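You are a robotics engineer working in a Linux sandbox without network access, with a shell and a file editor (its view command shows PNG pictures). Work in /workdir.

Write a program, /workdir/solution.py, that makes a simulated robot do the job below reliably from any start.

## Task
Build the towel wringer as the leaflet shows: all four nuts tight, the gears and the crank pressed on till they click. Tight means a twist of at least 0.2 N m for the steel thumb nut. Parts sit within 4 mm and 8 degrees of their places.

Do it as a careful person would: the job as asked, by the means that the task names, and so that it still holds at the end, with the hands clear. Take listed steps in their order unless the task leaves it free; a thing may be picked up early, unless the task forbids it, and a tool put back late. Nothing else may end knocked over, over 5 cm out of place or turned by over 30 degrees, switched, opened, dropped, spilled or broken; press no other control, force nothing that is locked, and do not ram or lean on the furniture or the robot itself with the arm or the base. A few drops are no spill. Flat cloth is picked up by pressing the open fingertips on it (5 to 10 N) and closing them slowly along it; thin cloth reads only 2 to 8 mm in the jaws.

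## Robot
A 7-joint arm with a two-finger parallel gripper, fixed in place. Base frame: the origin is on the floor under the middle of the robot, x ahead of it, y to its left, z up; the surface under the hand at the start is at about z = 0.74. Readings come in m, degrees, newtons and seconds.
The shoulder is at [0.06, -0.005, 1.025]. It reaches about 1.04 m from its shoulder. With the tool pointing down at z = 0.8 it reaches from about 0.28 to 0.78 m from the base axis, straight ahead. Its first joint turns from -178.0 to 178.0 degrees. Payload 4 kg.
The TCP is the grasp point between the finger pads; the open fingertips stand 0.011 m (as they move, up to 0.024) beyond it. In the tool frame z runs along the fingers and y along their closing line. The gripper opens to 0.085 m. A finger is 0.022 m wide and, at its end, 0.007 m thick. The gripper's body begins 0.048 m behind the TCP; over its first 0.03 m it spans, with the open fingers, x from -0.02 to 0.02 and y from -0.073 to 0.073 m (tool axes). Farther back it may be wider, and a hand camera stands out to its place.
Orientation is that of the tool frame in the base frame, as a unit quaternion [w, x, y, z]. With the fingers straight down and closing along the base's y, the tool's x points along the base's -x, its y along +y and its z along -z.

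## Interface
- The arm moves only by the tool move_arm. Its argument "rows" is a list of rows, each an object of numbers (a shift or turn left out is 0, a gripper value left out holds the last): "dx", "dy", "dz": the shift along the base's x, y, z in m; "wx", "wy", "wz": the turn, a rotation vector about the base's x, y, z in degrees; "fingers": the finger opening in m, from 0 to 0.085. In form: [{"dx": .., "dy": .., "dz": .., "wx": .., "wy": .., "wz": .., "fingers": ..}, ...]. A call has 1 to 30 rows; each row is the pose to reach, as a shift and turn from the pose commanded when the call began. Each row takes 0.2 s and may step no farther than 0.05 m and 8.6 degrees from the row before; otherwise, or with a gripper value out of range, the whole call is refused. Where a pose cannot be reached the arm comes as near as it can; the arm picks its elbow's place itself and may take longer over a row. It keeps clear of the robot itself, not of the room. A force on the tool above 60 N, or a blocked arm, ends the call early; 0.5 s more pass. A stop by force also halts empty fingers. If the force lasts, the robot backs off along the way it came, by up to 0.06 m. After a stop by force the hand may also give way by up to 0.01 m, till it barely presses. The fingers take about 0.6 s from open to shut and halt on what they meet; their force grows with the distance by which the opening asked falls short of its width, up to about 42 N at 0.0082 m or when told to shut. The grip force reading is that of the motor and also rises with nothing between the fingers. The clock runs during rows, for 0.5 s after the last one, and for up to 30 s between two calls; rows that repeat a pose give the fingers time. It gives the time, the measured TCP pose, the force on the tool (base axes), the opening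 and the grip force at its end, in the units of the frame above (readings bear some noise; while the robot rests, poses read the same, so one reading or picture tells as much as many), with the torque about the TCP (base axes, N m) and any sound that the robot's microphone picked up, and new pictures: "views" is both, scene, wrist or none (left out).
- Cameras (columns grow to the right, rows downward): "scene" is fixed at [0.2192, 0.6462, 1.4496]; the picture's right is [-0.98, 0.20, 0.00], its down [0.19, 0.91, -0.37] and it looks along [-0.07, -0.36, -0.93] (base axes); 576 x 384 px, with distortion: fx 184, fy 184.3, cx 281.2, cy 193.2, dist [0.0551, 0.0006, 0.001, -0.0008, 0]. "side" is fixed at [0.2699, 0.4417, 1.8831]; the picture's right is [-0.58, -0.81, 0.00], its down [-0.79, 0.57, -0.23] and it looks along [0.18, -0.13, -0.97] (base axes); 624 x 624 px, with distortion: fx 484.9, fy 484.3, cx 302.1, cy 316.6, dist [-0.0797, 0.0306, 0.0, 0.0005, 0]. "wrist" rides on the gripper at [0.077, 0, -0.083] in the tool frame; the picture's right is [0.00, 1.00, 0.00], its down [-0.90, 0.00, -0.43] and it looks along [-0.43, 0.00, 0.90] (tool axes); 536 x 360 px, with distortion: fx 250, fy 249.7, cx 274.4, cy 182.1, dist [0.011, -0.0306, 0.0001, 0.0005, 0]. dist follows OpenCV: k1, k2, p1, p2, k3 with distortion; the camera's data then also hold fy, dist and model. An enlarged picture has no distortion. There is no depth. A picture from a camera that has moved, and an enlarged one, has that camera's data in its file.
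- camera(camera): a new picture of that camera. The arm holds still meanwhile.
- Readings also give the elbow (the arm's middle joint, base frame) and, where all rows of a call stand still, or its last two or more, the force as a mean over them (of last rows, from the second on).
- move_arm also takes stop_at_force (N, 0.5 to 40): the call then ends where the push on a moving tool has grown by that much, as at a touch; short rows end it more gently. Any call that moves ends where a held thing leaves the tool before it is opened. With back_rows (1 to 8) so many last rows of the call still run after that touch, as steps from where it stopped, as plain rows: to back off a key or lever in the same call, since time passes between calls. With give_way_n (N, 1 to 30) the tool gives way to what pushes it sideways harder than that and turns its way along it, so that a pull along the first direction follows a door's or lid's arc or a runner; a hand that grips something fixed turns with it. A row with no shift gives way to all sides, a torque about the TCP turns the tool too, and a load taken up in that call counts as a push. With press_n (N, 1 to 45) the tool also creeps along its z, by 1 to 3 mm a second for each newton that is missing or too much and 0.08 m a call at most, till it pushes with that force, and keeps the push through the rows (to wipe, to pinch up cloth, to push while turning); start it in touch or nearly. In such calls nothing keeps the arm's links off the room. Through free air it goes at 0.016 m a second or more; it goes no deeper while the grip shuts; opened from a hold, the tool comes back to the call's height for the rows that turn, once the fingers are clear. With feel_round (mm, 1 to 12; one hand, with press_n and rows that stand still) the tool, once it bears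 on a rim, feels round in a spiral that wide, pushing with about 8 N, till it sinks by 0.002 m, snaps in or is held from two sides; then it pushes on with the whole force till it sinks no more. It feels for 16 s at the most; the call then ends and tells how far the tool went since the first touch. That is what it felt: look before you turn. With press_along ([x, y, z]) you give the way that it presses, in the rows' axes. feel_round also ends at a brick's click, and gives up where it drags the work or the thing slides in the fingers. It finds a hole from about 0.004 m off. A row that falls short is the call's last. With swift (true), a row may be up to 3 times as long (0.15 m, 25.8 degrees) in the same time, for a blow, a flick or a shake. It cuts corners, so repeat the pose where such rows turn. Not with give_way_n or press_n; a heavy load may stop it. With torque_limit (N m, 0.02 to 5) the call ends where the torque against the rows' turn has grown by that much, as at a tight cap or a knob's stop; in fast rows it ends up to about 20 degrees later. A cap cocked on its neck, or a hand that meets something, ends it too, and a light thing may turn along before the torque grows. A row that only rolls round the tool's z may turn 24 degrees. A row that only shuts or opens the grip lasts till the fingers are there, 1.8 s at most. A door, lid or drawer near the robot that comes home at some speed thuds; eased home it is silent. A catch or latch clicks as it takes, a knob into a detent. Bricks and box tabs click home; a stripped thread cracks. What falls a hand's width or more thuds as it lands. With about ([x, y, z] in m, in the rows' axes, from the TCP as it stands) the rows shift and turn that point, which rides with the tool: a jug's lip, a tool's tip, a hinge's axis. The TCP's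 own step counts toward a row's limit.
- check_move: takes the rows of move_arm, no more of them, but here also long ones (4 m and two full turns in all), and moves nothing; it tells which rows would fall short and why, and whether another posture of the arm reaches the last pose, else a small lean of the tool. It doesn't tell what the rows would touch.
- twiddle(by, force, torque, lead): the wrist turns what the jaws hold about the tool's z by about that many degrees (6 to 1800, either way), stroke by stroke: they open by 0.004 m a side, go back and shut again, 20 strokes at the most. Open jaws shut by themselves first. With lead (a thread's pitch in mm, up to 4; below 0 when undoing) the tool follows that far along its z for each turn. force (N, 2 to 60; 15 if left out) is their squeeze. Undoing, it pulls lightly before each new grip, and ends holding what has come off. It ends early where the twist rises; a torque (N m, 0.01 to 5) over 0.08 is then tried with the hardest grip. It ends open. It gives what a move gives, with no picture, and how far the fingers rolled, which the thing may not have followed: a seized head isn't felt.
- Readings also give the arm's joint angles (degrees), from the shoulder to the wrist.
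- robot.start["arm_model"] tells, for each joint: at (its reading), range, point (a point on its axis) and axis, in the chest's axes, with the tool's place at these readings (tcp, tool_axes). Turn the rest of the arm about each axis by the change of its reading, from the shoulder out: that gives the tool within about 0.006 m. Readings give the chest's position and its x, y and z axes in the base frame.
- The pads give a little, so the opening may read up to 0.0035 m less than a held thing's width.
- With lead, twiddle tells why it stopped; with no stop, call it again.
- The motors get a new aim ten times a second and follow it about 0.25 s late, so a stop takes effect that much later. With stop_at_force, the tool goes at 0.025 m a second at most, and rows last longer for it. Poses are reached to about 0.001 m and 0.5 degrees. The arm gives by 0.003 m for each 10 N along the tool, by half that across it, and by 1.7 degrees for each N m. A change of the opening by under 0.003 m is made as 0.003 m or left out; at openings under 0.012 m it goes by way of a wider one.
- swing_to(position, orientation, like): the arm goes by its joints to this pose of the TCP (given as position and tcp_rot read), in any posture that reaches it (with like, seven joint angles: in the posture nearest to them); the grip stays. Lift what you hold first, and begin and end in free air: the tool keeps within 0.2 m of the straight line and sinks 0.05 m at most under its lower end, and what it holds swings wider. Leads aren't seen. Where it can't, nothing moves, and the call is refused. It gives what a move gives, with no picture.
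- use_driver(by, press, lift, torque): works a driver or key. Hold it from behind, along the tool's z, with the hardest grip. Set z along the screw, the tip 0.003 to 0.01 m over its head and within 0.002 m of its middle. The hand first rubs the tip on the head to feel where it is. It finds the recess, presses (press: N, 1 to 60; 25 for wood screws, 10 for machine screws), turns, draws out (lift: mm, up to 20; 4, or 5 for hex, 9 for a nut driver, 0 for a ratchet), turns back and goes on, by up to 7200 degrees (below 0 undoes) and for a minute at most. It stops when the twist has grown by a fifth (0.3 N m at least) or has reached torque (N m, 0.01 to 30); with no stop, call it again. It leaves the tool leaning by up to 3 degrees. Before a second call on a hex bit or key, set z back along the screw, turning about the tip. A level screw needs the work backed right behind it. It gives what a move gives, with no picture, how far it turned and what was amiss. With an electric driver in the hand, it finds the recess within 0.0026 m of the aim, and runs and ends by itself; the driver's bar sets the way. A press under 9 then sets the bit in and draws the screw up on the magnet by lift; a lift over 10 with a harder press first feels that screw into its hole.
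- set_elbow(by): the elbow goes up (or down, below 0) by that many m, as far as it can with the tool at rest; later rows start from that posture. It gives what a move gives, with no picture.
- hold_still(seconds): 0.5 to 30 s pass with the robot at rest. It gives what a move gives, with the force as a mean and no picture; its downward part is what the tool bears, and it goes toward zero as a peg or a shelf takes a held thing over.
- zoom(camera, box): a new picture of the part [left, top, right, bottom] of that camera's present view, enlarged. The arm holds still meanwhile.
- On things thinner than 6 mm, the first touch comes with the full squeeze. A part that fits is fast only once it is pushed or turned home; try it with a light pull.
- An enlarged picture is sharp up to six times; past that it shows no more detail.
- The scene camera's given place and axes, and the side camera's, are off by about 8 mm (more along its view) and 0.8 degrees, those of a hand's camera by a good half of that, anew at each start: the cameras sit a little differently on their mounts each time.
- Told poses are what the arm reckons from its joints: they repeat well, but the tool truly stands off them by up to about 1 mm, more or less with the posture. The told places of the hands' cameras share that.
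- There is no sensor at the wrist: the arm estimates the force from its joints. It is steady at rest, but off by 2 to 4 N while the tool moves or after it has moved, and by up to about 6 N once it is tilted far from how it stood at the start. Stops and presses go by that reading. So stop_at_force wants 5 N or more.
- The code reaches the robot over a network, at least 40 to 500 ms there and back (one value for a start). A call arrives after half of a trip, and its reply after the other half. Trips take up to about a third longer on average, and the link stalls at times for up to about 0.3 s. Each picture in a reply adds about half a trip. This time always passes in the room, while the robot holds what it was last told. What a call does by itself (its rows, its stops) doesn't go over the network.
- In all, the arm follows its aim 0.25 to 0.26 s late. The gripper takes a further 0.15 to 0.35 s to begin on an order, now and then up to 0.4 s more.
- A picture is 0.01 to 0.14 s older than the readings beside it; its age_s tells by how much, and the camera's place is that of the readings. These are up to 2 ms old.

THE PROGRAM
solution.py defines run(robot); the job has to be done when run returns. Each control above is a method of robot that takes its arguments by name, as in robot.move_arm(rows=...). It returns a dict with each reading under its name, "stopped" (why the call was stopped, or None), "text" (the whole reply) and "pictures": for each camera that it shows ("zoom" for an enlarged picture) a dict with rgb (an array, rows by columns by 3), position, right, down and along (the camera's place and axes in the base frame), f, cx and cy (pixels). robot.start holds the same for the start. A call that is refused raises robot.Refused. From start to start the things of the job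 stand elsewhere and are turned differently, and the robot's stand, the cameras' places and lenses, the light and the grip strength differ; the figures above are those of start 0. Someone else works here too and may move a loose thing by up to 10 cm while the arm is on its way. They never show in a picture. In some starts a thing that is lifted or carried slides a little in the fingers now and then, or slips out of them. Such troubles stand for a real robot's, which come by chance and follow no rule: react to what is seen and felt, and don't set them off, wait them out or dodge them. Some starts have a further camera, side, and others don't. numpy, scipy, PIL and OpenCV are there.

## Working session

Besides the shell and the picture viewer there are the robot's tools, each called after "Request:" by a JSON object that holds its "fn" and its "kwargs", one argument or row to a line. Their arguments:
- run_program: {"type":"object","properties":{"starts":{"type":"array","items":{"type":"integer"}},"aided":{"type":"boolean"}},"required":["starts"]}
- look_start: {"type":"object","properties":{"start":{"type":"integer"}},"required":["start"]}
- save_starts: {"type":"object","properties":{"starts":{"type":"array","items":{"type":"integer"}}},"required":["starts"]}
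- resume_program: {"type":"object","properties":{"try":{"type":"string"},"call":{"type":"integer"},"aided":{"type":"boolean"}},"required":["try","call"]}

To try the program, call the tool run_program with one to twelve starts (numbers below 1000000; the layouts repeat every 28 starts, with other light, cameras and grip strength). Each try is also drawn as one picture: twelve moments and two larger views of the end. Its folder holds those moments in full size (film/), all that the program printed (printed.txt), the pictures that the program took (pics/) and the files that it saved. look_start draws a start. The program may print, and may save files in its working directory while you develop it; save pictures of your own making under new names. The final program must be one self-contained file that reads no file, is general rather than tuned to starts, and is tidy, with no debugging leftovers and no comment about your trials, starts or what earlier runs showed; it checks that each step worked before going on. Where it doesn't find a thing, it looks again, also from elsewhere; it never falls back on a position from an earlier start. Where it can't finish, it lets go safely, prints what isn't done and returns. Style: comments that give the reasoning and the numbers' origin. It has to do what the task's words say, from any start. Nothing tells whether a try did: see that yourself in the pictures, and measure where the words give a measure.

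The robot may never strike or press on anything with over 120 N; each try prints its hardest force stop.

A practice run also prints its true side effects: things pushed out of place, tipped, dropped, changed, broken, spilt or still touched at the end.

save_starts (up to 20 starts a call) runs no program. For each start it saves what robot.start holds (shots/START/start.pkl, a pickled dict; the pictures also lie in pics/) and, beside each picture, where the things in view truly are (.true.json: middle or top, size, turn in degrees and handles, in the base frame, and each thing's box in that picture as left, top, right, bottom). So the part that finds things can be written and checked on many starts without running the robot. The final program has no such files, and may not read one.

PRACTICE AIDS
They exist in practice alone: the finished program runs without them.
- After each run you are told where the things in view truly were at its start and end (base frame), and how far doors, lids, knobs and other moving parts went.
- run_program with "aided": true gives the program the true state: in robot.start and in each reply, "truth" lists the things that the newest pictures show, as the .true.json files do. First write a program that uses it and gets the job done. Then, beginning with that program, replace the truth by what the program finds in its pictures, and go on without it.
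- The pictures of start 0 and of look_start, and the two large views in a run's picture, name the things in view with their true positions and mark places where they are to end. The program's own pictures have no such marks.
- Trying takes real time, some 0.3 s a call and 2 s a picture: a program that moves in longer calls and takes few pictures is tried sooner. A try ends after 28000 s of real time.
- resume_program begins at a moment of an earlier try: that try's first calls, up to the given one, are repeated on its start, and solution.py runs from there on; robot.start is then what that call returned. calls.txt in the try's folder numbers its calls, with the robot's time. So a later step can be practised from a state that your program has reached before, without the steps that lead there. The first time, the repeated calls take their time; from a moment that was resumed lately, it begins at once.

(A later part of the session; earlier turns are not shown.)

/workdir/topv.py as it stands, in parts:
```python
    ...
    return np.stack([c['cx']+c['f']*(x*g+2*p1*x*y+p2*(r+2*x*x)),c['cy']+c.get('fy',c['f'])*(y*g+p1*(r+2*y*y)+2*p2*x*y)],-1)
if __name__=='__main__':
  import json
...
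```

View /workdir/m.png

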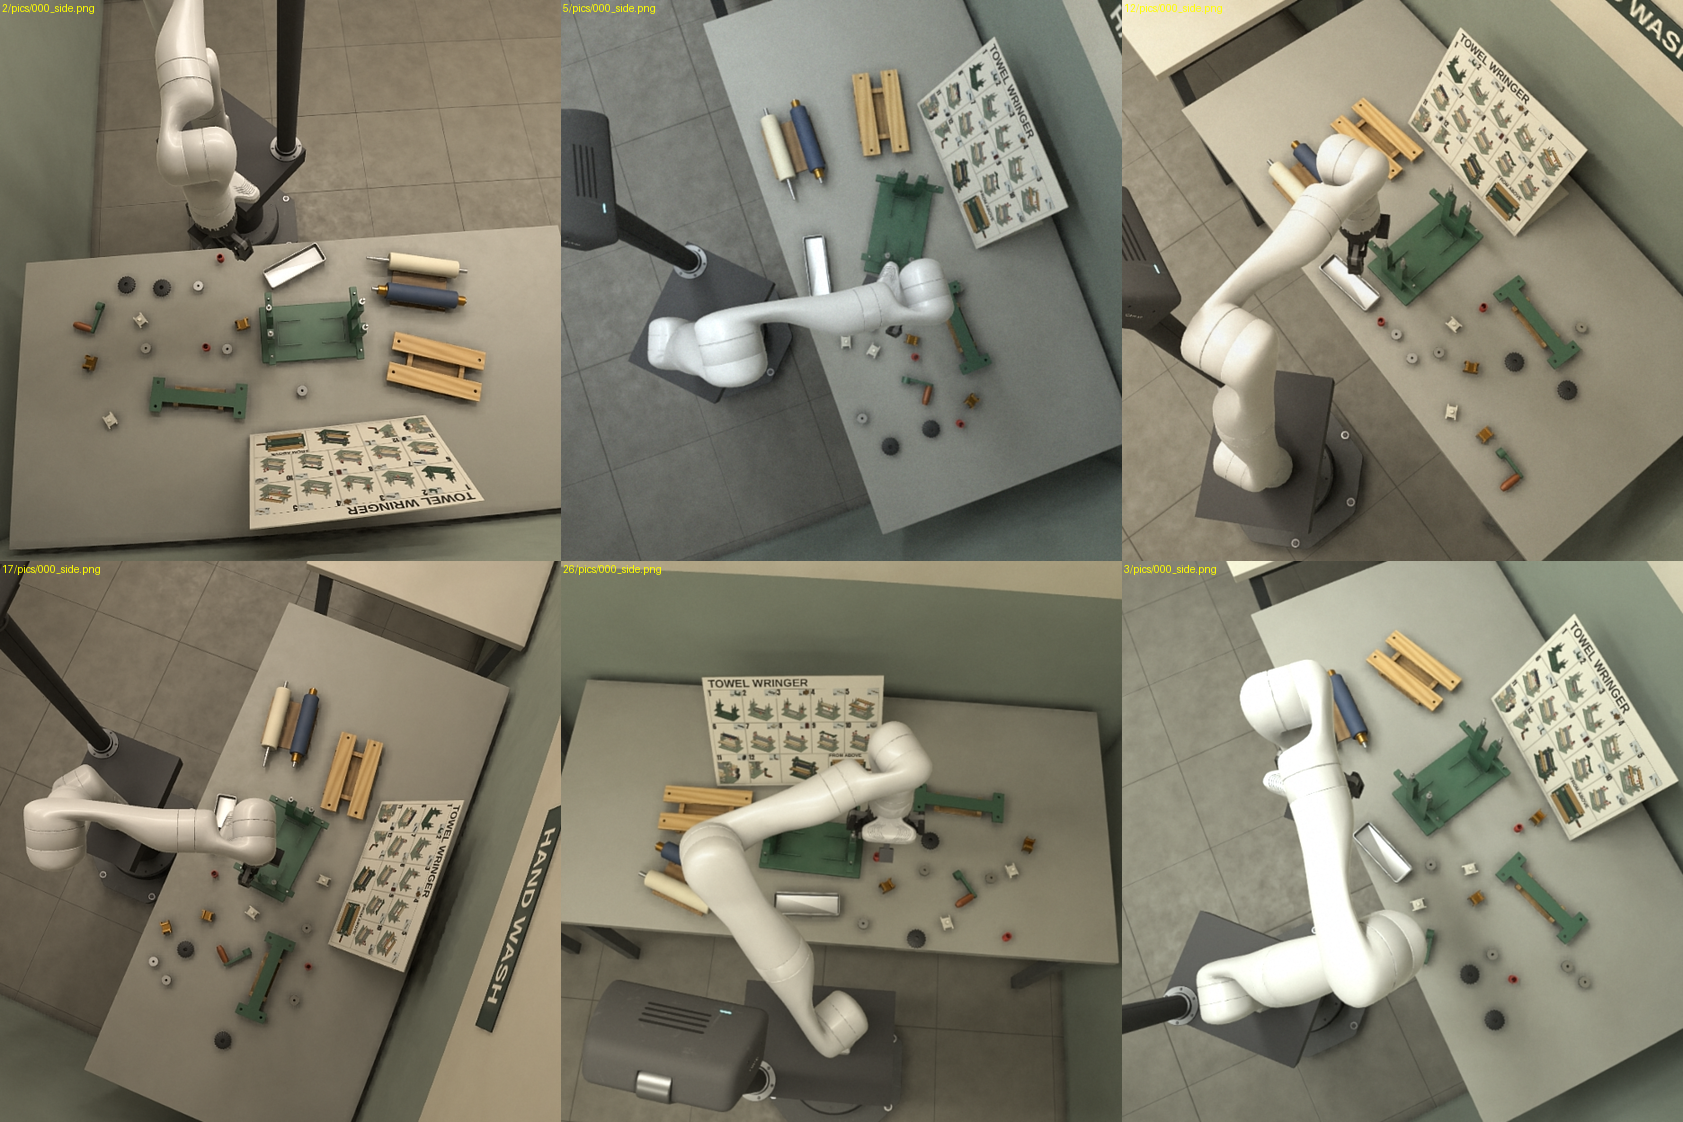

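```bash
cd /workdir; cat > base0.py <<'E'
import numpy as np, pickle
from scipy.spatial.transform import Rotation as Rot
np.set_printoptions(precision=4,suppress=True,linewidth=200)
def quatR(q): return Rot.from_quat([q[1],q[2],q[3],q[0]]).as_matrix()
def Rz(a): return Rot.from_euler('z',a,degrees=True).as_matrix()
def Ry(a): return Rot.from_euler('y',a,degrees=True).as_matrix()
def Rx(a): return Rot.from_euler('x',a,degrees=True).as_matrix()
def rv(R): return Rot.from_matrix(R).as_rotvec(degrees=True)
DOWN=np.diag([1.,-1,-1])   # camera on the far side
CAM_P=np.array([0.077,0,-0.083]); CAM_A=np.array([-0.4294,0,0.9031])
LOG=open('log.txt','w')
def log(*a): print(*a,file=LOG,flush=True)
class Arm:
    def __init__(s,robot):
        s.r=robot; s.last=robot.start; s.m=robot.start.get('arm_model'); s.pics=[]
    p=property(lambda s:np.array(s.last['position']))
    R=property(lambda s:quatR(s.last['tcp_rot']))
    def fk(s,q):
        m=s.m;R=np.eye(3);t=np.array(s.last['chest position']);P=[];A=[]
        for p,a,q0,qi in zip(m['point'],m['axis'],m['at'],q):
            p=np.array(p);a=np.array(a);P.append(R@p+t);A.append(R@a)
            J=Rot.from_rotvec(a*np.radians(qi-q0)).as_matrix();t=t+R@(p-J@p);R=R@J
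        p=R@m['tcp']+t;A=np.array(A)
        return p,R@np.array(m['tool_axes']).T,np.hstack([np.cross(A,p-np.array(P)),A]).T
    def ik(s,p,R):
        w=p-.31*R[:,2];best=None
        for q7 in (0,120,-120):
            q=np.array([np.degrees(np.arctan2(w[1],w[0]-.06)),30,0,80,0,70,q7],float)
            rg=np.array(s.m['range'])
            for i in range(60):
                a,B,J=s.fk(q);e=np.r_[p-a,np.radians(rv(R@B.T))];J[:,2]=0
                d=J.T@np.linalg.solve(J@J.T+1e-4*np.eye(6),e);d=np.degrees(d);q=np.clip(q+d*min(1,20/(abs(d).max()+1e-9)),rg[:,0],rg[:,1])
                if abs(e).max()<1e-4:return q
        return None
    def show(s,tag=''):
        r=s.last;log(tag,'t',r['time_s'],s.p,'F',r['wrist_force'],'T',r['torque'],'w',r['width'],r['grasp_force'],r['stopped'],{k:v for k,v in r.items() if k not in ('stopped','text','time_s','position','tcp_rot','wrist_force','torque','width','grasp_force','elbow','chest position','chest axes','truth','pictures',"joints allow a turn about the tool's z of",'arm_model')})
    def swing(s,p,R):
        q=s.ik(np.array(p),R);x=Rot.from_matrix(R).as_quat()
        s.last=s.r.swing_to(position=list(map(float,p)),orientation=[float(x[i]) for i in (3,0,1,2)],**({} if q is None else dict(like=list(map(float,q)))));s.show('swing %s'%q)
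    def go(s,p,R=None,fingers=None,step=0.045,hold=1,**kw):
        p=np.array(p,float); R=s.R if R is None else R
        d=p-s.p; w=rv(R@s.R.T)
        n=max(1,int(np.ceil(max(np.linalg.norm(d)/step,np.linalg.norm(w)/8.3))))
        done=0
        while done<n:
            m=min(30-hold,n-done)
            rows=[dict(zip(('dx','dy','dz','wx','wy','wz'),map(float,np.r_[d,w]*k/n))) for k in list(range(1,m+1))+[m]*hold]
            if fingers is not None:
                for r in rows:r['fingers']=fingers
            s.last=s.r.move_arm(rows=rows,**kw)
            done+=m
            if s.last['stopped']:break
        s.show('go err %s %s'%(np.round((s.p-p)*1e3,1),np.round(rv(s.R@R.T),2)))
        return s.last
    def grip(s,w,n=1):
        s.last=s.r.move_arm(rows=[{'fingers':w}]*n);s.show('grip %s'%w)
    def aim(s,target,yaw,pitch,dist):
        R=Rz(yaw)@Ry(pitch)@DOWN   # pitch>0: camera more level
        c=np.array(target)-dist*(R@CAM_A)
        return s.go(c-R@CAM_P,R)
    def keep(s,r,k,tag):
        c=dict(r['pictures'][k]);c.update(p=s.p,R=s.R,width=s.last['width'],tag=tag,truth=r.get('truth'),q=s.last['joint angles']);s.pics.append(c);log('pic',len(s.pics)-1,tag)
        pickle.dump(c,open('c%03d.pkl'%(len(s.pics)-1),'wb'));return c
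    def cam(s,tag='',k='wrist'): return s.keep(s.r.camera(camera=k),k,tag)
    def zoomat(s,P,rad,tag=''):
        q=s.R.T@(np.array(P)-s.p)-CAM_P
        z=q@CAM_A;u=274.4+250*q[1]/z;v=182.1+250*(q@np.array([-.9031,0,-.4294]))/z
        h=min(180,max(30,250*rad/z));w=h*536/360
        u=np.clip(u,w,536-w);v=np.clip(v,h,360-h)
        return s.keep(s.r.zoom(camera='wrist',box=[float(x) for x in(u-w,v-h,u+w,v+h)]),'zoom',tag)
E
cat > body.py <<'E'
def run(robot):
    a=Arm(robot)
    a.swing([0.5,0.1,1.08],DOWN)
    F=[0.519,0.271,0.82]
    for yaw,pitch,d in [(4,-25,.3),(4,25,.35),(-41,15,.35),(-86,25,.38),(-130,0,.35),(-60,-20,.3),(50,0,.35),(94,20,.38),(150,0,.35),(175,30,.35),(90,-20,.32)]:
        a.aim(F,yaw,pitch,d);a.cam('frame');a.zoomat(F,.15,'frame')
    a.aim(F,0,0,.35)
    for name,P,yaw in [('block',[0.567,-0.268,0.753],-23),('saddle',[0.469,-0.231,0.752],-8),('gear',[.378,.119,.746],-40),('nut',[0.46,-0.055,0.747],-40),('spring',[0.44,-0.183,0.753],-40),('crank',[.595,.115,.75],-86)]:
        for dy,pitch in [(0,-25),(0,25),(-90,25)] if name!='crank' else [(0,-15),(0,20),(50,15)]:
            a.aim(P,yaw+dy,pitch,.22 if name!='crank' else .3);a.zoomat(P,.025 if name!='crank' else .06,name)
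    a.go([.45,-.1,1.0],DOWN)
    for w in (.085,.06,.04,.02,0):
        a.grip(w,3);a.cam('fing');a.zoomat(a.p,.035,'fing')
E
cat base0.py body.py > solution.py
```

```text
(no output)
```

Request:
{"fn": "run_program", "kwargs": {
  "starts": [0],
  "aided": true
}}

```text
start 0: the program ran to its end; ended at 137 s after 87 calls; force stops 0; side effects: none; picture: runs/005_start0/film.png
truly, at the start (base frame, m): wringer frame middle [0.519, 0.271, 0.841], turned -86.0 degrees; drip pan middle [0.367, 0.27, 0.751], turned -93.0 degrees; bearing block middle [0.7, 0.202, 0.753], turned -109.0 degrees; pressure saddle middle [0.469, -0.231, 0.752], turned -8.0 degrees; coil spring middle [0.813, 0.032, 0.753], turned -100.0 degrees; bearing block middle [0.567, -0.268, 0.753], turned 157.0 degrees; pressure saddle middle [0.545, -0.018, 0.752], turned -16.0 degrees; coil spring middle [0.44, -0.183, 0.753], turned 49.0 degrees; lower roller middle [0.4, 0.602, 0.768], turned 167.0 degrees; upper roller middle [0.48, 0.591, 0.768], turned 166.0 degrees; feed board middle [0.581, 0.591, 0.762], turned -93.0 degrees; feed board middle [0.657, 0.587, 0.762], turned -93.0 degrees; bridge middle [0.665, -0.05, 0.762], turned -90.0 degrees; steel thumb nut middle [0.46, -0.055, 0.747], turned 31.0 degrees; steel thumb nut middle [0.724, 0.028, 0.747], turned 6.0 degrees; steel thumb nut middle [0.411, 0.021, 0.747], turned 117.0 degrees
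truly, at the end (base frame, m): wringer frame middle [0.519, 0.271, 0.841], turned -86.0 degrees; drip pan middle [0.367, 0.27, 0.751], turned -93.0 degrees; bearing block middle [0.7, 0.202, 0.753], turned -109.0 degrees; pressure saddle middle [0.469, -0.231, 0.752], turned -8.0 degrees; coil spring middle [0.813, 0.032, 0.753], turned -100.0 degrees; bearing block middle [0.567, -0.268, 0.753], turned 157.0 degrees; pressure saddle middle [0.545, -0.018, 0.752], turned -16.0 degrees; coil spring middle [0.44, -0.183, 0.753], turned 49.0 degrees; lower roller middle [0.4, 0.602, 0.768], turned 167.0 degrees; upper roller middle [0.48, 0.591, 0.768], turned 166.0 degrees; feed board middle [0.581, 0.591, 0.762], turned -93.0 degrees; feed board middle [0.657, 0.587, 0.762], turned -93.0 degrees; bridge middle [0.665, -0.05, 0.762], turned -90.0 degrees; steel thumb nut middle [0.46, -0.055, 0.747], turned 31.0 degrees; steel thumb nut middle [0.724, 0.028, 0.747], turned 6.0 degrees; steel thumb nut middle [0.411, 0.021, 0.747], turned 117.0 degrees
```

```bash
cd /workdir; ls runs/005*; grep -v ^pic runs/005*/log.txt | cut -c1-260
```

```text
c000.pkl
c001.pkl
c002.pkl
c003.pkl
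c004.pkl
c005.pkl
c006.pkl
c007.pkl
c008.pkl
c009.pkl
c010.pkl
c011.pkl
c012.pkl
c013.pkl
c014.pkl
c015.pkl
c016.pkl
c017.pkl
c018.pkl
c019.pkl
c020.pkl
c021.pkl
c022.pkl
c023.pkl
c024.pkl
c025.pkl
c026.pkl
c027.pkl
c028.pkl
c029.pkl
c030.pkl
c031.pkl
c032.pkl
c033.pkl
c034.pkl
c035.pkl
c036.pkl
c037.pkl
c038.pkl
c039.pkl
c040.pkl
c041.pkl
c042.pkl
c043.pkl
c044.pkl
c045.pkl
c046.pkl
c047.pkl
c048.pkl
c049.pkl
calls.txt
film
film.png
log.txt
pics
printed.txt
solution.py
swing [ 12.6374  19.2362   0.      76.6928   0.0022  84.0755 -12.6349] t 7.6 [0.5001 0.1003 1.0797] F [-0.1, 0.9, 0.9] T [0.01, -0.01, 0.1] w 0.0853 0.0 None {'joint angles': [12.3, 19.3, -0.4, 76.7, 0.1, 84.1, -12.7]}
go err [-0.1 -0.2  0.3] [0.02 0.15 0.11] t 9.6 [0.4865 0.2685 1.0125] F [0.6, 1.0, 1.3] T [-0.09, 0.23, -0.1] w 0.0853 0.1 None {'joint angles': [38.4, 15.4, -3.2, 100.5, 22.0, 45.9, -50.1]}
go err [-60.2  -4.1   3.8] [  1.27 -15.43  -0.13] t 13.2 [0.6233 0.2784 1.0041] F [-0.5, 1.6, 0.5] T [-0.1, 0.06, 0.06] w 0.0853 0.1 None {'joint angles': [24.0, 63.4, -6.3, 9.0, 1.9, 116.4, -22.6], 'out of reach, approached as far as the arm can': 'row 5 (row
go err [ 0.3 -1.   0.3] [-0.11  0.25  0.07] t 16.6 [0.6183 0.184  1.0265] F [0.2, 1.6, -1.7] T [0.08, 0.14, 0.04] w 0.0853 0.0 None {'joint angles': [10.3, 49.9, -5.6, 35.1, -8.2, 103.9, -56.7]}
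go err [-0.4  0.4 -0.6] [ 0.16 -0.04 -0.03] t 19.9 [0.5317 0.0838 1.0188] F [0.5, 1.0, -2.1] T [0.12, 0.26, 0.02] w 0.0853 0.0 None {'joint angles': [-6.4, 26.3, -0.8, 82.9, -25.2, 76.6, -73.3]}
go err [-0.6  0.3 -0.2] [-0.42 -0.19 -0.2 ] t 23.4 [0.4713 0.2152 1.0529] F [-0.2, 1.2, 0.4] T [-0.08, 0.05, 0.03] w 0.0853 0.1 None {'joint angles': [43.7, 22.2, 24.3, 78.9, -8.6, 80.9, -149.8]}
go err [ 1.  -0.3  0.1] [-0.42  0.32  0.22] t 27.4 [0.5122 0.2842 1.0144] F [-1.1, 2.0, 1.0] T [-0.11, -0.09, -0.04] w 0.0853 0.0 None {'joint angles': [49.6, 35.3, 12.3, 66.8, 13.0, 82.6, -101.2]}
go err [-0.4 -0.  -0.1] [-0.31 -0.15 -0.31] t 32.3 [0.5657 0.3271 1.053 ] F [-1.2, 0.7, 1.0] T [-0.18, -0.19, 0.03] w 0.0853 0.0 None {'joint angles': [27.6, 44.5, -16.2, 40.0, 11.6, 96.5, 11.8]}
go err [ 24.9 -50.5   7.5] [  8.84  -2.61 -19.09] t 36.0 [0.532  0.39   1.0425] F [1.7, 3.0, 1.1] T [-0.27, 0.26, 0.06] w 0.0853 0.1 None {'joint angles': [44.0, 58.5, 9.4, 12.3, -0.2, 117.4, 35.9], 'out of reach, approached as far as the arm can': 'row 4 (row
go err [ 0.1  0.5 -0.4] [ 0.13 -0.39 -0.02] t 40.2 [0.4556 0.3081 1.0527] F [0.0, 3.5, 0.4] T [-0.42, 0.07, 0.0] w 0.0853 0.0 None {'joint angles': [32.3, 27.0, -9.5, 70.5, 4.6, 82.6, 108.6]}
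go err [-0.4  0.2  0.2] [0.15 0.17 0.05] t 43.3 [0.3393 0.2869 0.9854] F [-0.1, -0.7, 0.5] T [0.06, 0.06, 0.04] w 0.0853 0.1 None {'joint angles': [55.2, 10.3, -13.6, 116.1, 40.6, 52.0, 81.5]}
go err [ 0.2 -0.7 -0.2] [0.03 0.15 0.11] t 47.8 [0.5192 0.2566 1.034 ] F [-0.5, 3.6, 0.6] T [-0.31, 0.03, 0.02] w 0.0853 0.1 None {'joint angles': [18.3, 25.3, 0.4, 79.5, -20.5, 70.1, 78.4]}
go err [ 0.1  0.3 -0.4] [ 0.    0.23 -0.11] t 52.5 [0.5924 0.2713 1.0527] F [0.4, 2.7, -1.2] T [-0.42, 0.07, -0.04] w 0.0853 0.1 None {'joint angles': [35.5, 43.2, 24.5, 42.9, -16.7, 96.5, -19.1]}
go err [-0.4 -0.7  1. ] [-0.11  0.15  0.16] t 56.4 [ 0.5362 -0.2558  0.8662] F [1.7, 0.7, 0.8] T [-0.05, 0.36, -0.24] w 0.0853 0.0 None {'joint angles': [-20.9, 30.2, 12.9, 110.7, -33.5, 17.6, 38.1]}
go err [-10.9   5.8   1. ] [-2.49 -5.7  -0.02] t 60.1 [ 0.6157 -0.2875  0.8515] F [-0.4, 3.2, 1.4] T [-0.27, -0.03, 0.21] w 0.0853 0.2 None {'joint angles': [-26.5, 79.5, 15.8, 2.1, -14.1, 117.2, 4.5], 'out of reach, approached as far as the arm can': 'row 7 (
go err [-0.3 -0.6  0.6] [ 0.05 -0.28 -0.29] t 63.9 [ 0.5414 -0.3282  0.8511] F [0.4, -0.7, 0.1] T [0.22, 0.12, 0.08] w 0.0853 0.2 None {'joint angles': [-39.0, 54.2, 16.5, 63.5, -36.5, 78.8, -50.7]}
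go err [-0.3  0.4 -0.1] [-0.36 -0.09  0.05] t 68.3 [ 0.436  -0.226   0.8641] F [-0.8, -0.3, 2.4] T [0.15, 0.07, 0.01] w 0.0853 0.0 None {'joint angles': [-57.4, 24.3, -22.3, 126.3, -19.9, 9.5, 49.7]}
go err [0.4 0.  0.2] [ 0.01 -0.22 -0.35] t 71.5 [ 0.5335 -0.24    0.8497] F [0.2, 1.9, -0.7] T [-0.04, 0.13, 0.29] w 0.0853 0.1 None {'joint angles': [-20.1, 59.0, 8.6, 51.8, 0.0, 93.2, 17.8]}
go err [-0.3 -0.5 -0.2] [0.14 0.29 0.26] t 75.3 [ 0.4597 -0.2956  0.8493] F [0.4, 1.4, 0.8] T [-0.02, 0.12, 0.02] w 0.0853 0.1 None {'joint angles': [-38.2, 48.7, 18.6, 76.7, -31.8, 78.1, -32.0]}
go err [-0.3  1.  -0.4] [0.17 0.12 0.03] t 79.3 [0.3524 0.1412 0.8578] F [0.4, 1.1, 0.9] T [-0.1, 0.26, -0.02] w 0.0853 0.1 None {'joint angles': [82.6, 25.0, 43.8, 132.7, 17.5, 26.1, -97.7]}
go err [ 0.1 -0.9  0.4] [ 0.38 -0.32  0.01] t 82.6 [0.4277 0.0765 0.8439] F [0.8, 1.1, 0.2] T [-0.01, 0.03, 0.15] w 0.0853 0.1 None {'joint angles': [4.4, 37.6, 8.6, 100.8, -22.6, 64.3, -22.6]}
go err [ 8.   0.6 -0.6] [0.12 0.28 7.5 ] t 87.5 [0.3444 0.07   0.8429] F [0.9, 0.7, 0.1] T [0.03, 0.17, 0.01] w 0.0853 0.0 None {'joint angles': [-29.9, 20.0, -23.6, 144.9, -67.4, 16.0, -49.0], 'out of reach, approached as far as the arm can': 'row 11 (row 11:
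go err [-0.1  0.6  0.2] [ 0.26 -0.15  0.3 ] t 91.6 [ 0.4346 -0.0332  0.8594] F [-0.1, 1.0, 2.5] T [0.06, 0.14, -0.14] w 0.0853 0.1 None {'joint angles': [37.0, 21.2, 34.3, 135.3, 32.2, 10.7, -76.9]}
go err [ 0.3 -0.3  0.2] [-0.34  0.06  0.08] t 94.8 [ 0.5099 -0.0969  0.8447] F [1.0, 1.8, -1.5] T [0.06, 0.35, 0.25] w 0.0853 0.0 None {'joint angles': [-21.7, 49.4, -6.8, 74.6, -4.5, 79.2, -22.1]}
go err [-0.9 -0.2 -0.3] [ 0.24  0.04 -0.29] t 98.6 [ 0.4175 -0.1048  0.8442] F [1.8, 0.0, 1.6] T [0.08, 0.33, 0.07] w 0.0853 0.0 None {'joint angles': [-36.8, 26.9, 0.6, 124.3, -45.8, 36.9, -53.8]}
go err [0.3 0.1 0.2] [0.   0.06 0.12] t 102.8 [ 0.415  -0.1617  0.8654] F [-1.5, 0.8, 1.4] T [0.02, -0.08, -0.04] w 0.0853 0.0 None {'joint angles': [2.7, 17.8, 24.7, 136.6, 17.8, 3.8, -38.0]}
go err [0.9 0.5 0.6] [ 0.34 -0.18  0.15] t 106.0 [ 0.4905 -0.2241  0.8511] F [0.5, 0.9, 0.9] T [0.11, 0.16, 0.13] w 0.0853 0.1 None {'joint angles': [-32.3, 53.2, -4.1, 64.7, -1.6, 86.8, -10.2]}
go err [-0.2 -0.5 -0.6] [ 0.11  0.2  -0.02] t 109.8 [ 0.3982 -0.2331  0.8499] F [0.9, 0.2, 0.9] T [0.06, 0.2, 0.0] w 0.0853 0.0 None {'joint angles': [-46.9, 32.7, 8.4, 109.8, -37.8, 51.4, -48.3]}
go err [ 0.   0.7 -0.4] [-0.13  0.03  0.  ] t 113.5 [0.5951 0.1143 0.9445] F [0.5, 0.8, 0.9] T [0.08, 0.2, 0.03] w 0.0853 0.0 None {'joint angles': [27.1, 39.7, 13.6, 70.4, 6.3, 74.1, -104.3]}
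go err [-0.2 -0.7  0.7] [ 0.2   0.13 -0.03] t 116.2 [0.6027 0.0016 0.9096] F [-0.6, 0.6, 1.7] T [0.0, -0.11, -0.02] w 0.0853 0.1 None {'joint angles': [-11.2, 41.6, -0.4, 74.8, -20.4, 70.3, -67.1]}
go err [-0.6  0.4 -0. ] [-0.19 -0.07 -0.05] t 119.2 [0.6742 0.0574 0.9181] F [2.1, 2.5, -1.3] T [-0.06, 0.32, 0.07] w 0.0853 0.0 None {'joint angles': [-0.4, 60.3, -5.0, 32.9, -4.8, 98.6, -38.8]}
go err [ 0.2  0.  -0.4] [0. 0. 0.] t 122.3 [ 0.4502 -0.1     0.9996] F [1.4, 2.3, -1.1] T [-0.19, 0.3, 0.0] w 0.0853 0.0 None {'joint angles': [-24.2, 16.2, -12.5, 96.8, 3.8, 67.4, 10.7]}
grip 0.085 t 123.8 [ 0.4504 -0.1     0.9995] F [1.5, 2.3, -1.3] T [-0.18, 0.31, 0.0] w 0.0853 0.0 None {'mean force': [1.44, 2.34, -1.28], 'joint angles': [-24.1, 16.3, -12.5, 96.7, 3.8, 67.5, 10.6]}
grip 0.06 t 126.7 [ 0.4504 -0.1     0.9995] F [1.4, 2.4, -1.3] T [-0.19, 0.3, 0.0] w 0.0601 0.1 None {'mean force': [1.46, 2.32, -1.33], 'joint angles': [-24.1, 16.3, -12.5, 96.7, 3.8, 67.5, 10.6]}
grip 0.04 t 129.7 [ 0.4504 -0.1     0.9995] F [1.5, 2.3, -1.3] T [-0.18, 0.32, -0.01] w 0.04 0.1 None {'mean force': [1.49, 2.35, -1.3], 'joint angles': [-24.1, 16.3, -12.5, 96.7, 3.8, 67.5, 10.6]}
grip 0.02 t 132.7 [ 0.4504 -0.1     0.9995] F [1.5, 2.3, -1.3] T [-0.19, 0.34, 0.0] w 0.02 0.1 None {'mean force': [1.5, 2.32, -1.32], 'joint angles': [-24.1, 16.3, -12.5, 96.7, 3.8, 67.5, 10.6]}
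grip 0 t 135.7 [ 0.4504 -0.1     0.9995] F [1.5, 2.4, -1.3] T [-0.18, 0.32, 0.0] w 0.0 31.1 None {'mean force': [1.49, 2.36, -1.31], 'joint angles': [-24.1, 16.3, -12.5, 96.7, 3.8, 67.5, 10.6]}
```

```bash
cd /workdir; cat > pk.py <<'E'
import sys,glob,pickle,numpy as np,cv2
def load(run,i): return pickle.load(open(glob.glob(f'/workdir/runs/{int(run):03d}_*/c{i:03d}.pkl')[0],'rb'))
def sheet(ims,cols,out='m.jpg',sc=1,labels=None):
    h=max(i.shape[0] for i in ims);w=max(i.shape[1] for i in ims);L=[]
    for k,i in enumerate(ims):
        m=np.zeros((h,w,3),'u1');m[:i.shape[0],:i.shape[1]]=i
        if sc!=1:m=cv2.resize(m,None,fx=sc,fy=sc,interpolation=cv2.INTER_AREA if sc<1 else cv2.INTER_CUBIC)
        if labels is not None:cv2.putText(m,str(labels[k]),(3,14),0,.5,(255,255,0),1)
        L.append(m)
    L+=[L[0]*0]*(-len(L)%cols)
    cv2.imwrite(out,np.vstack([np.hstack(L[i:i+cols]) for i in range(0,len(L),cols)])[...,::-1],[1,93])
def gam(i,g=.7): return (255*(i/255)**g).astype('u1')
if __name__=='__main__':
    ids=list(map(int,sys.argv[3:]));sheet([gam(load(sys.argv[1],i)['rgb']) for i in ids],int(sys.argv[2]),labels=ids)
E
python pk.py 5 3 1 3 5 7 11 15 17 19 21; cp m.jpg m1.jpg; python pk.py 5 3 22 23 24 25 26 27 28 29 32 35 37 38
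python -c "
from pk import *
np.set_printoptions(precision=4,suppress=True)
for i in range(0,50,6):
    c=load(5,i);print(c['R'].T@(c['position']-c['p']),c['R'].T@c['along'],c['R'].T@c['right'],c['rgb'].shape,c['f'])
"
```

```text
[ 0.0764 -0.0007 -0.0845] [-0.4298 -0.0003  0.903 ] [0.     1.     0.0003] (360, 536, 3) 250.0
[ 0.0765 -0.0009 -0.0839] [-0.4296  0.0033  0.903 ] [ 0.0001  1.     -0.0036] (360, 536, 3) 250.0
[ 0.0767 -0.0007 -0.0845] [-0.4307 -0.0014  0.9026] [-0.0005  1.0001  0.0013] (360, 536, 3) 250.0
[ 0.0763 -0.0008 -0.0843] [-0.4281 -0.0007  0.9037] [-0.0004  1.      0.0007] (360, 536, 3) 250.0
[ 0.0765 -0.0012 -0.0842] [-0.4292  0.0023  0.9033] [ 0.003   1.     -0.0011] (357, 536, 3) 1488.0
[ 0.0766 -0.0008 -0.0841] [-0.4276 -0.0001  0.9039] [-0.0004  1.      0.    ] (357, 536, 3) 1488.0
[ 0.0767  0.0002 -0.0839] [-0.4288 -0.0011  0.9034] [-0.0011  1.      0.0008] (357, 536, 3) 1488.0
[ 0.0765 -0.0007 -0.0845] [-0.4308  0.0014  0.9025] [ 0.0007  1.     -0.0012] (360, 536, 3) 250.0
[ 0.0765 -0.0008 -0.0845] [-0.4308  0.0014  0.9025] [ 0.0007  1.     -0.0011] (360, 536, 3) 250.0
```

View /workdir/m1.jpg

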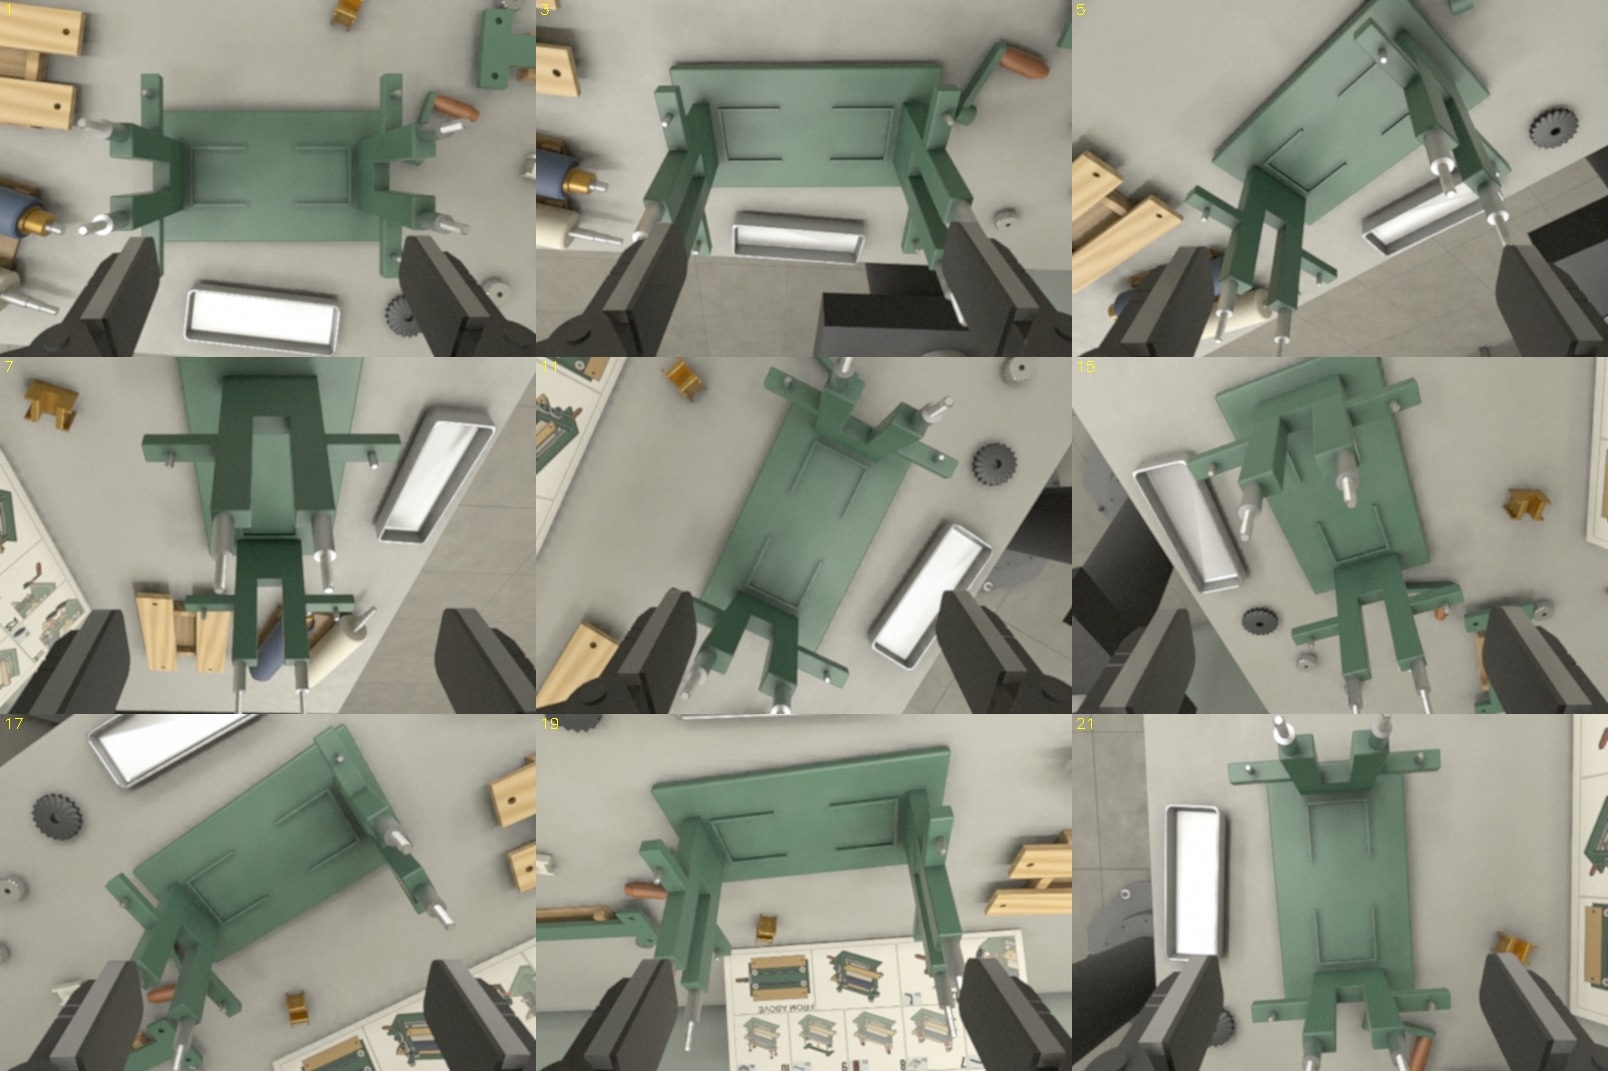

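View /workdir/m.jpg

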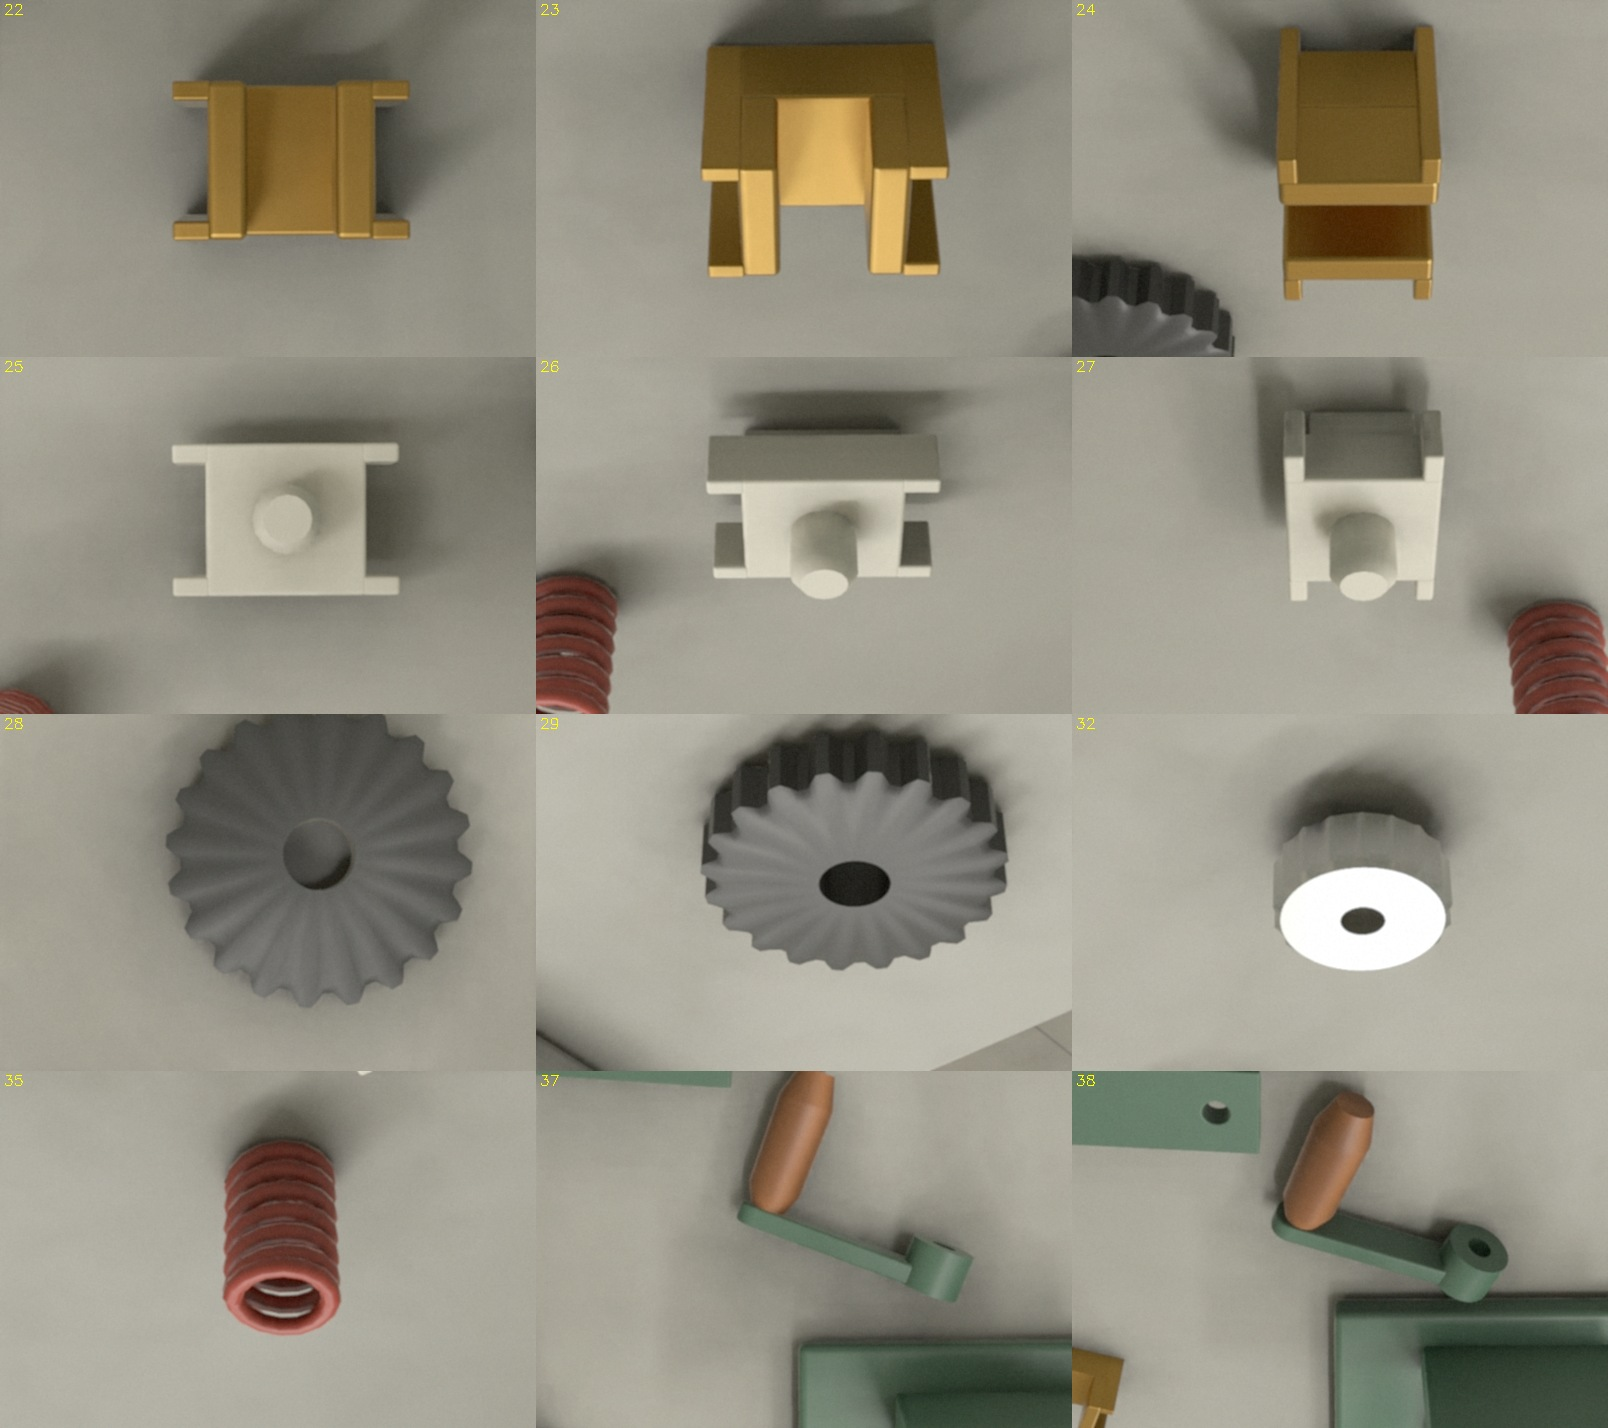

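```bash
mkdir -p /workdir/src; cd /workdir; cat > src/a_geom.py <<'E'
import itertools

import cv2
import numpy as np
from scipy import ndimage
from scipy.spatial.transform import Rotation

# ---------------------------------------------------------------------------------------------
# Geometry. Lengths are in mm, angles in degrees, poses are 4 x 4 matrices.
# ---------------------------------------------------------------------------------------------

X, Y, Z = np.eye(3)
inv = np.linalg.inv
norm = np.linalg.norm


def unit(v):
    return v / np.maximum(norm(v, axis=-1, keepdims=True), 1e-12)


def shift(x=0.0, y=0.0, z=0.0):
    pose = np.eye(4)
    pose[:3, 3] = x, y, z
    return pose


def turn(rotvec, about=(0, 0, 0)):
    pose = np.eye(4)
    pose[:3, :3] = cv2.Rodrigues(np.radians(np.asarray(rotvec, float)))[0]
    pose[:3, 3] = about - pose[:3, :3] @ about
    return pose


def rotvec_of(pose):
    return Rotation.from_matrix(pose[:3, :3]).as_rotvec(degrees=True)


def apply(pose, points):
    return np.asarray(points, float) @ pose[:3, :3].T + pose[:3, 3]


def from_axes(x, y, z, origin):
    u, _, vt = np.linalg.svd(np.column_stack([x, y, z]))
    pose = shift(*origin)
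    pose[:3, :3] = u @ vt
    return pose


def heading(v):
    return np.degrees(np.arctan2(v[1], v[0]))


def wrap(angle, period=360):
    return (angle + period / 2) % period - period / 2


def angle_between(a, b):
    return np.degrees(np.arccos(np.clip(unit(a) @ unit(b), -1, 1)))


def across(v):
    """Two unit vectors at right angles to v (or to each row of v) and to each other."""
    a = unit(np.cross(v, np.eye(3)[np.argmin(np.abs(v), axis=-1)]))
    return a, np.cross(unit(v), a)


class Box:
    """A cuboid between the given x, y and z limits."""

    def __init__(self, xs, ys, zs):
        self.low, self.high = np.sort(np.array([xs, ys, zs], float)).T
        self.planes = np.column_stack([np.r_[np.eye(3), -np.eye(3)], np.r_[self.high, -self.low]])
        self.corners = np.array(list(itertools.product(*zip(self.low, self.high))))

    def edges(self, step):
        for a, b in itertools.combinations(self.corners, 2):
            if np.count_nonzero(a != b) == 1:
                yield line(a, b, step)

    def limbs(self, eye, step):
        return []


class Rod:
    """A cylinder or cut cone from point a to point b."""

    def __init__(self, a, b, radius, end_radius=None):
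        self.a, self.b = np.array(a, float), np.array(b, float)
        self.ra, self.rb = radius, radius if end_radius is None else end_radius
        self.axis = unit(self.b - self.a)
        self.slope = (self.ra - self.rb) / norm(self.b - self.a)
        # For hiding and touching it counts as the inscribed twelve-sided prism.
        out = ring((0, 0, 0), self.axis, 1, np.inf)[0]
        sides = unit(out + self.slope * self.axis)
        reach = np.sum(sides * (self.a + out * self.ra * np.cos(np.pi / 12)), axis=1)
        self.planes = np.r_[np.column_stack([sides, reach]),
                            [np.r_[self.axis, self.axis @ self.b]],
                            [np.r_[-self.axis, -self.axis @ self.a]]]
        self.corners = np.r_[self.a + out * self.ra, self.b + out * self.rb]

    def edges(self, step):
        return [ring(self.a, self.axis, self.ra, step), ring(self.b, self.axis, self.rb, step)]

    def limbs(self, eye, step):
        """The two lines along which the sight from eye grazes the mantle."""
        along = (eye - self.a) @ self.axis
        side = eye - self.a - along * self.axis
        cos = (self.ra - self.slope * along) / max(norm(side), 1e-6)
        if abs(cos) > 0.95:
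            return []
        outs = [cos * unit(side) + sign * np.sqrt(1 - cos ** 2) * np.cross(self.axis, unit(side))
                for sign in (1, -1)]
        return [line(self.a + out * self.ra, self.b + out * self.rb, step) for out in outs]


def line(a, b, step):
    """Points about step apart on a straight edge, and its direction at each."""
    count = max(1, round(norm(b - a) / step))
    return a + np.outer((np.arange(count) + 0.5) / count, b - a), np.tile(unit(b - a), (count, 1))


def ring(centre, axis, radius, step):
    """Points about step apart on a circle (twelve at least), and its direction at each."""
    u, v = across(np.asarray(axis, float))
    angles = np.linspace(0, 2 * np.pi, max(12, round(2 * np.pi * radius / step)), endpoint=False)
    out = np.outer(np.cos(angles), u) + np.outer(np.sin(angles), v)
    return centre + radius * out, np.cross(axis, out)


class Shape:
    """A rigid thing: a union of convex solids, and the rims (centre, axis, radius) of its holes."""

    def __init__(self, solids, rims=(), step=2.0):
        self.solids, self.step = solids, step
        self.corners = np.vstack([s.corners for s in solids])
        self.centre = (self.corners.min(0) + self.corners.max(0)) / 2
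        self.radius = norm(self.corners - self.centre, axis=1).max()
        self.planes = np.vstack([s.planes for s in solids])
        self.first_plane = np.cumsum([0] + [len(s.planes) for s in solids[:-1]])
        points, tangents = map(np.vstack, zip(*[e for s in solids for e in s.edges(step)]))
        # Where half of a small circle round an edge is solid, it is only a seam in a flat face;
        # where all of it is, the edge is buried.
        u, v = across(tangents)
        solid = sum(self.distance(points + 0.2 * (np.cos(a) * u + np.sin(a) * v)) < 0
                    for a in (np.arange(8) + 0.5) * np.pi / 4)
        real = (solid != 4) & (solid != 8)
        pieces = [(points[real], tangents[real])] + [ring(*rim, step / 2) for rim in rims]
        self.points, self.tangents = map(np.vstack, zip(*pieces))

    def distance(self, points):
        """A lower bound on each point's distance from the shape; below 0 inside."""
        heights = points @ self.planes[:, :3].T - self.planes[:, 3]
        return np.maximum.reduceat(heights, self.first_plane, axis=1).min(axis=1)

    def hides(self, eye, points, grow=-0.1):
        """Which of the sight lines from eye to the points pass through the (grown) shape."""
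        room = self.planes[:, 3] + grow - self.planes[:, :3] @ eye
        rate = (points - eye) @ self.planes[:, :3].T
        cut = room / np.where(np.abs(rate) < 1e-9, 1e-9, rate)
        enter = np.maximum.reduceat(np.where(rate <= -1e-9, cut, 0), self.first_plane, axis=1)
        leave = np.minimum.reduceat(np.where(rate > -1e-9, cut, 1), self.first_plane, axis=1)
        return (np.maximum(enter, 0) < np.minimum(leave, 1)).any(axis=1)

    def outline(self, eye):
        """The edge points and their directions that show from eye, all in the shape's axes."""
        limbs = [limb for s in self.solids for limb in s.limbs(eye, self.step)]
        points, tangents = map(np.vstack, zip((self.points, self.tangents), *limbs))
        shown = ~self.hides(eye, points)
        return points[shown], tangents[shown]
E
cat > ba.py <<'E'
# which told pose is the better base for the camera, and the pixel convention
from pk import *
from scipy.optimize import least_squares
exec(open('src/a_geom.py').read())
np.set_printoptions(precision=3,suppress=True,linewidth=200)
def nrm(c,uv,o=0):
    K=np.array([[c['f'],0,c['cx']-o],[0,c.get('fy',c['f']),c['cy']-o],[0,0,1]])
    return cv2.undistortPoints(np.array(uv,float)[:,None],K,np.array(c.get('dist',[0]*5),float))[:,0]
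for i in (0,2,4,6,40,44,46):
    a,b=load(5,i),load(5,i+1)
    # warp zoom into base picture and find residual shift
    for o in (0,.5):
        U,V=np.meshgrid(np.arange(536),np.arange(360));x=nrm(a,np.c_[U.ravel(),V.ravel()],o).reshape(360,536,2)
        mu=(x[...,0]*b['f']+b['cx']-o).astype('f4');mv=(x[...,1]*b.get('fy',b['f'])+b['cy']-o).astype('f4')
        g=lambda c:cv2.cvtColor(c['rgb'],7).astype('f4')
        w=cv2.remap(cv2.GaussianBlur(g(b),(0,0),.7*b['f']/250),mu,mv,1,borderMode=1);m=(mu>15)&(mu<520)&(mv>15)&(mv<340)
        W=cv2.findTransformECC(g(a),w,np.eye(2,3,dtype='f4'),cv2.MOTION_TRANSLATION,(3,50,1e-5),m.astype('u1'),3)[1]
        print(i,b['f'],b.get('fy'),b['rgb'].shape,o,W[:,2])
E
python ba.py; python pk.py 5 3 40 42 44 46 47 49
```

```text
0 352.6 None (357, 536, 3) 0 [0.19  0.118]
0 352.6 None (357, 536, 3) 0.5 [ 0.015 -0.054]
2 376.2 None (357, 536, 3) 0 [ 0.257 -0.062]
2 376.2 None (357, 536, 3) 0.5 [ 0.109 -0.233]
4 415.2 None (357, 536, 3) 0 [0.204 0.017]
4 415.2 None (357, 536, 3) 0.5 [-0.013 -0.196]
6 449.9 None (357, 536, 3) 0 [0.197 0.162]
6 449.9 None (357, 536, 3) 0.5 [-0.027 -0.07 ]
40 547.6 None (357, 536, 3) 0 [0.417 0.157]
40 547.6 None (357, 536, 3) 0.5 [ 0.164 -0.144]
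44 547.6 None (357, 536, 3) 0 [0.372 0.127]
44 547.6 None (357, 536, 3) 0.5 [ 0.086 -0.173]
46 547.6 None (357, 536, 3) 0 [0.377 0.087]
46 547.6 None (357, 536, 3) 0.5 [ 0.121 -0.215]
```

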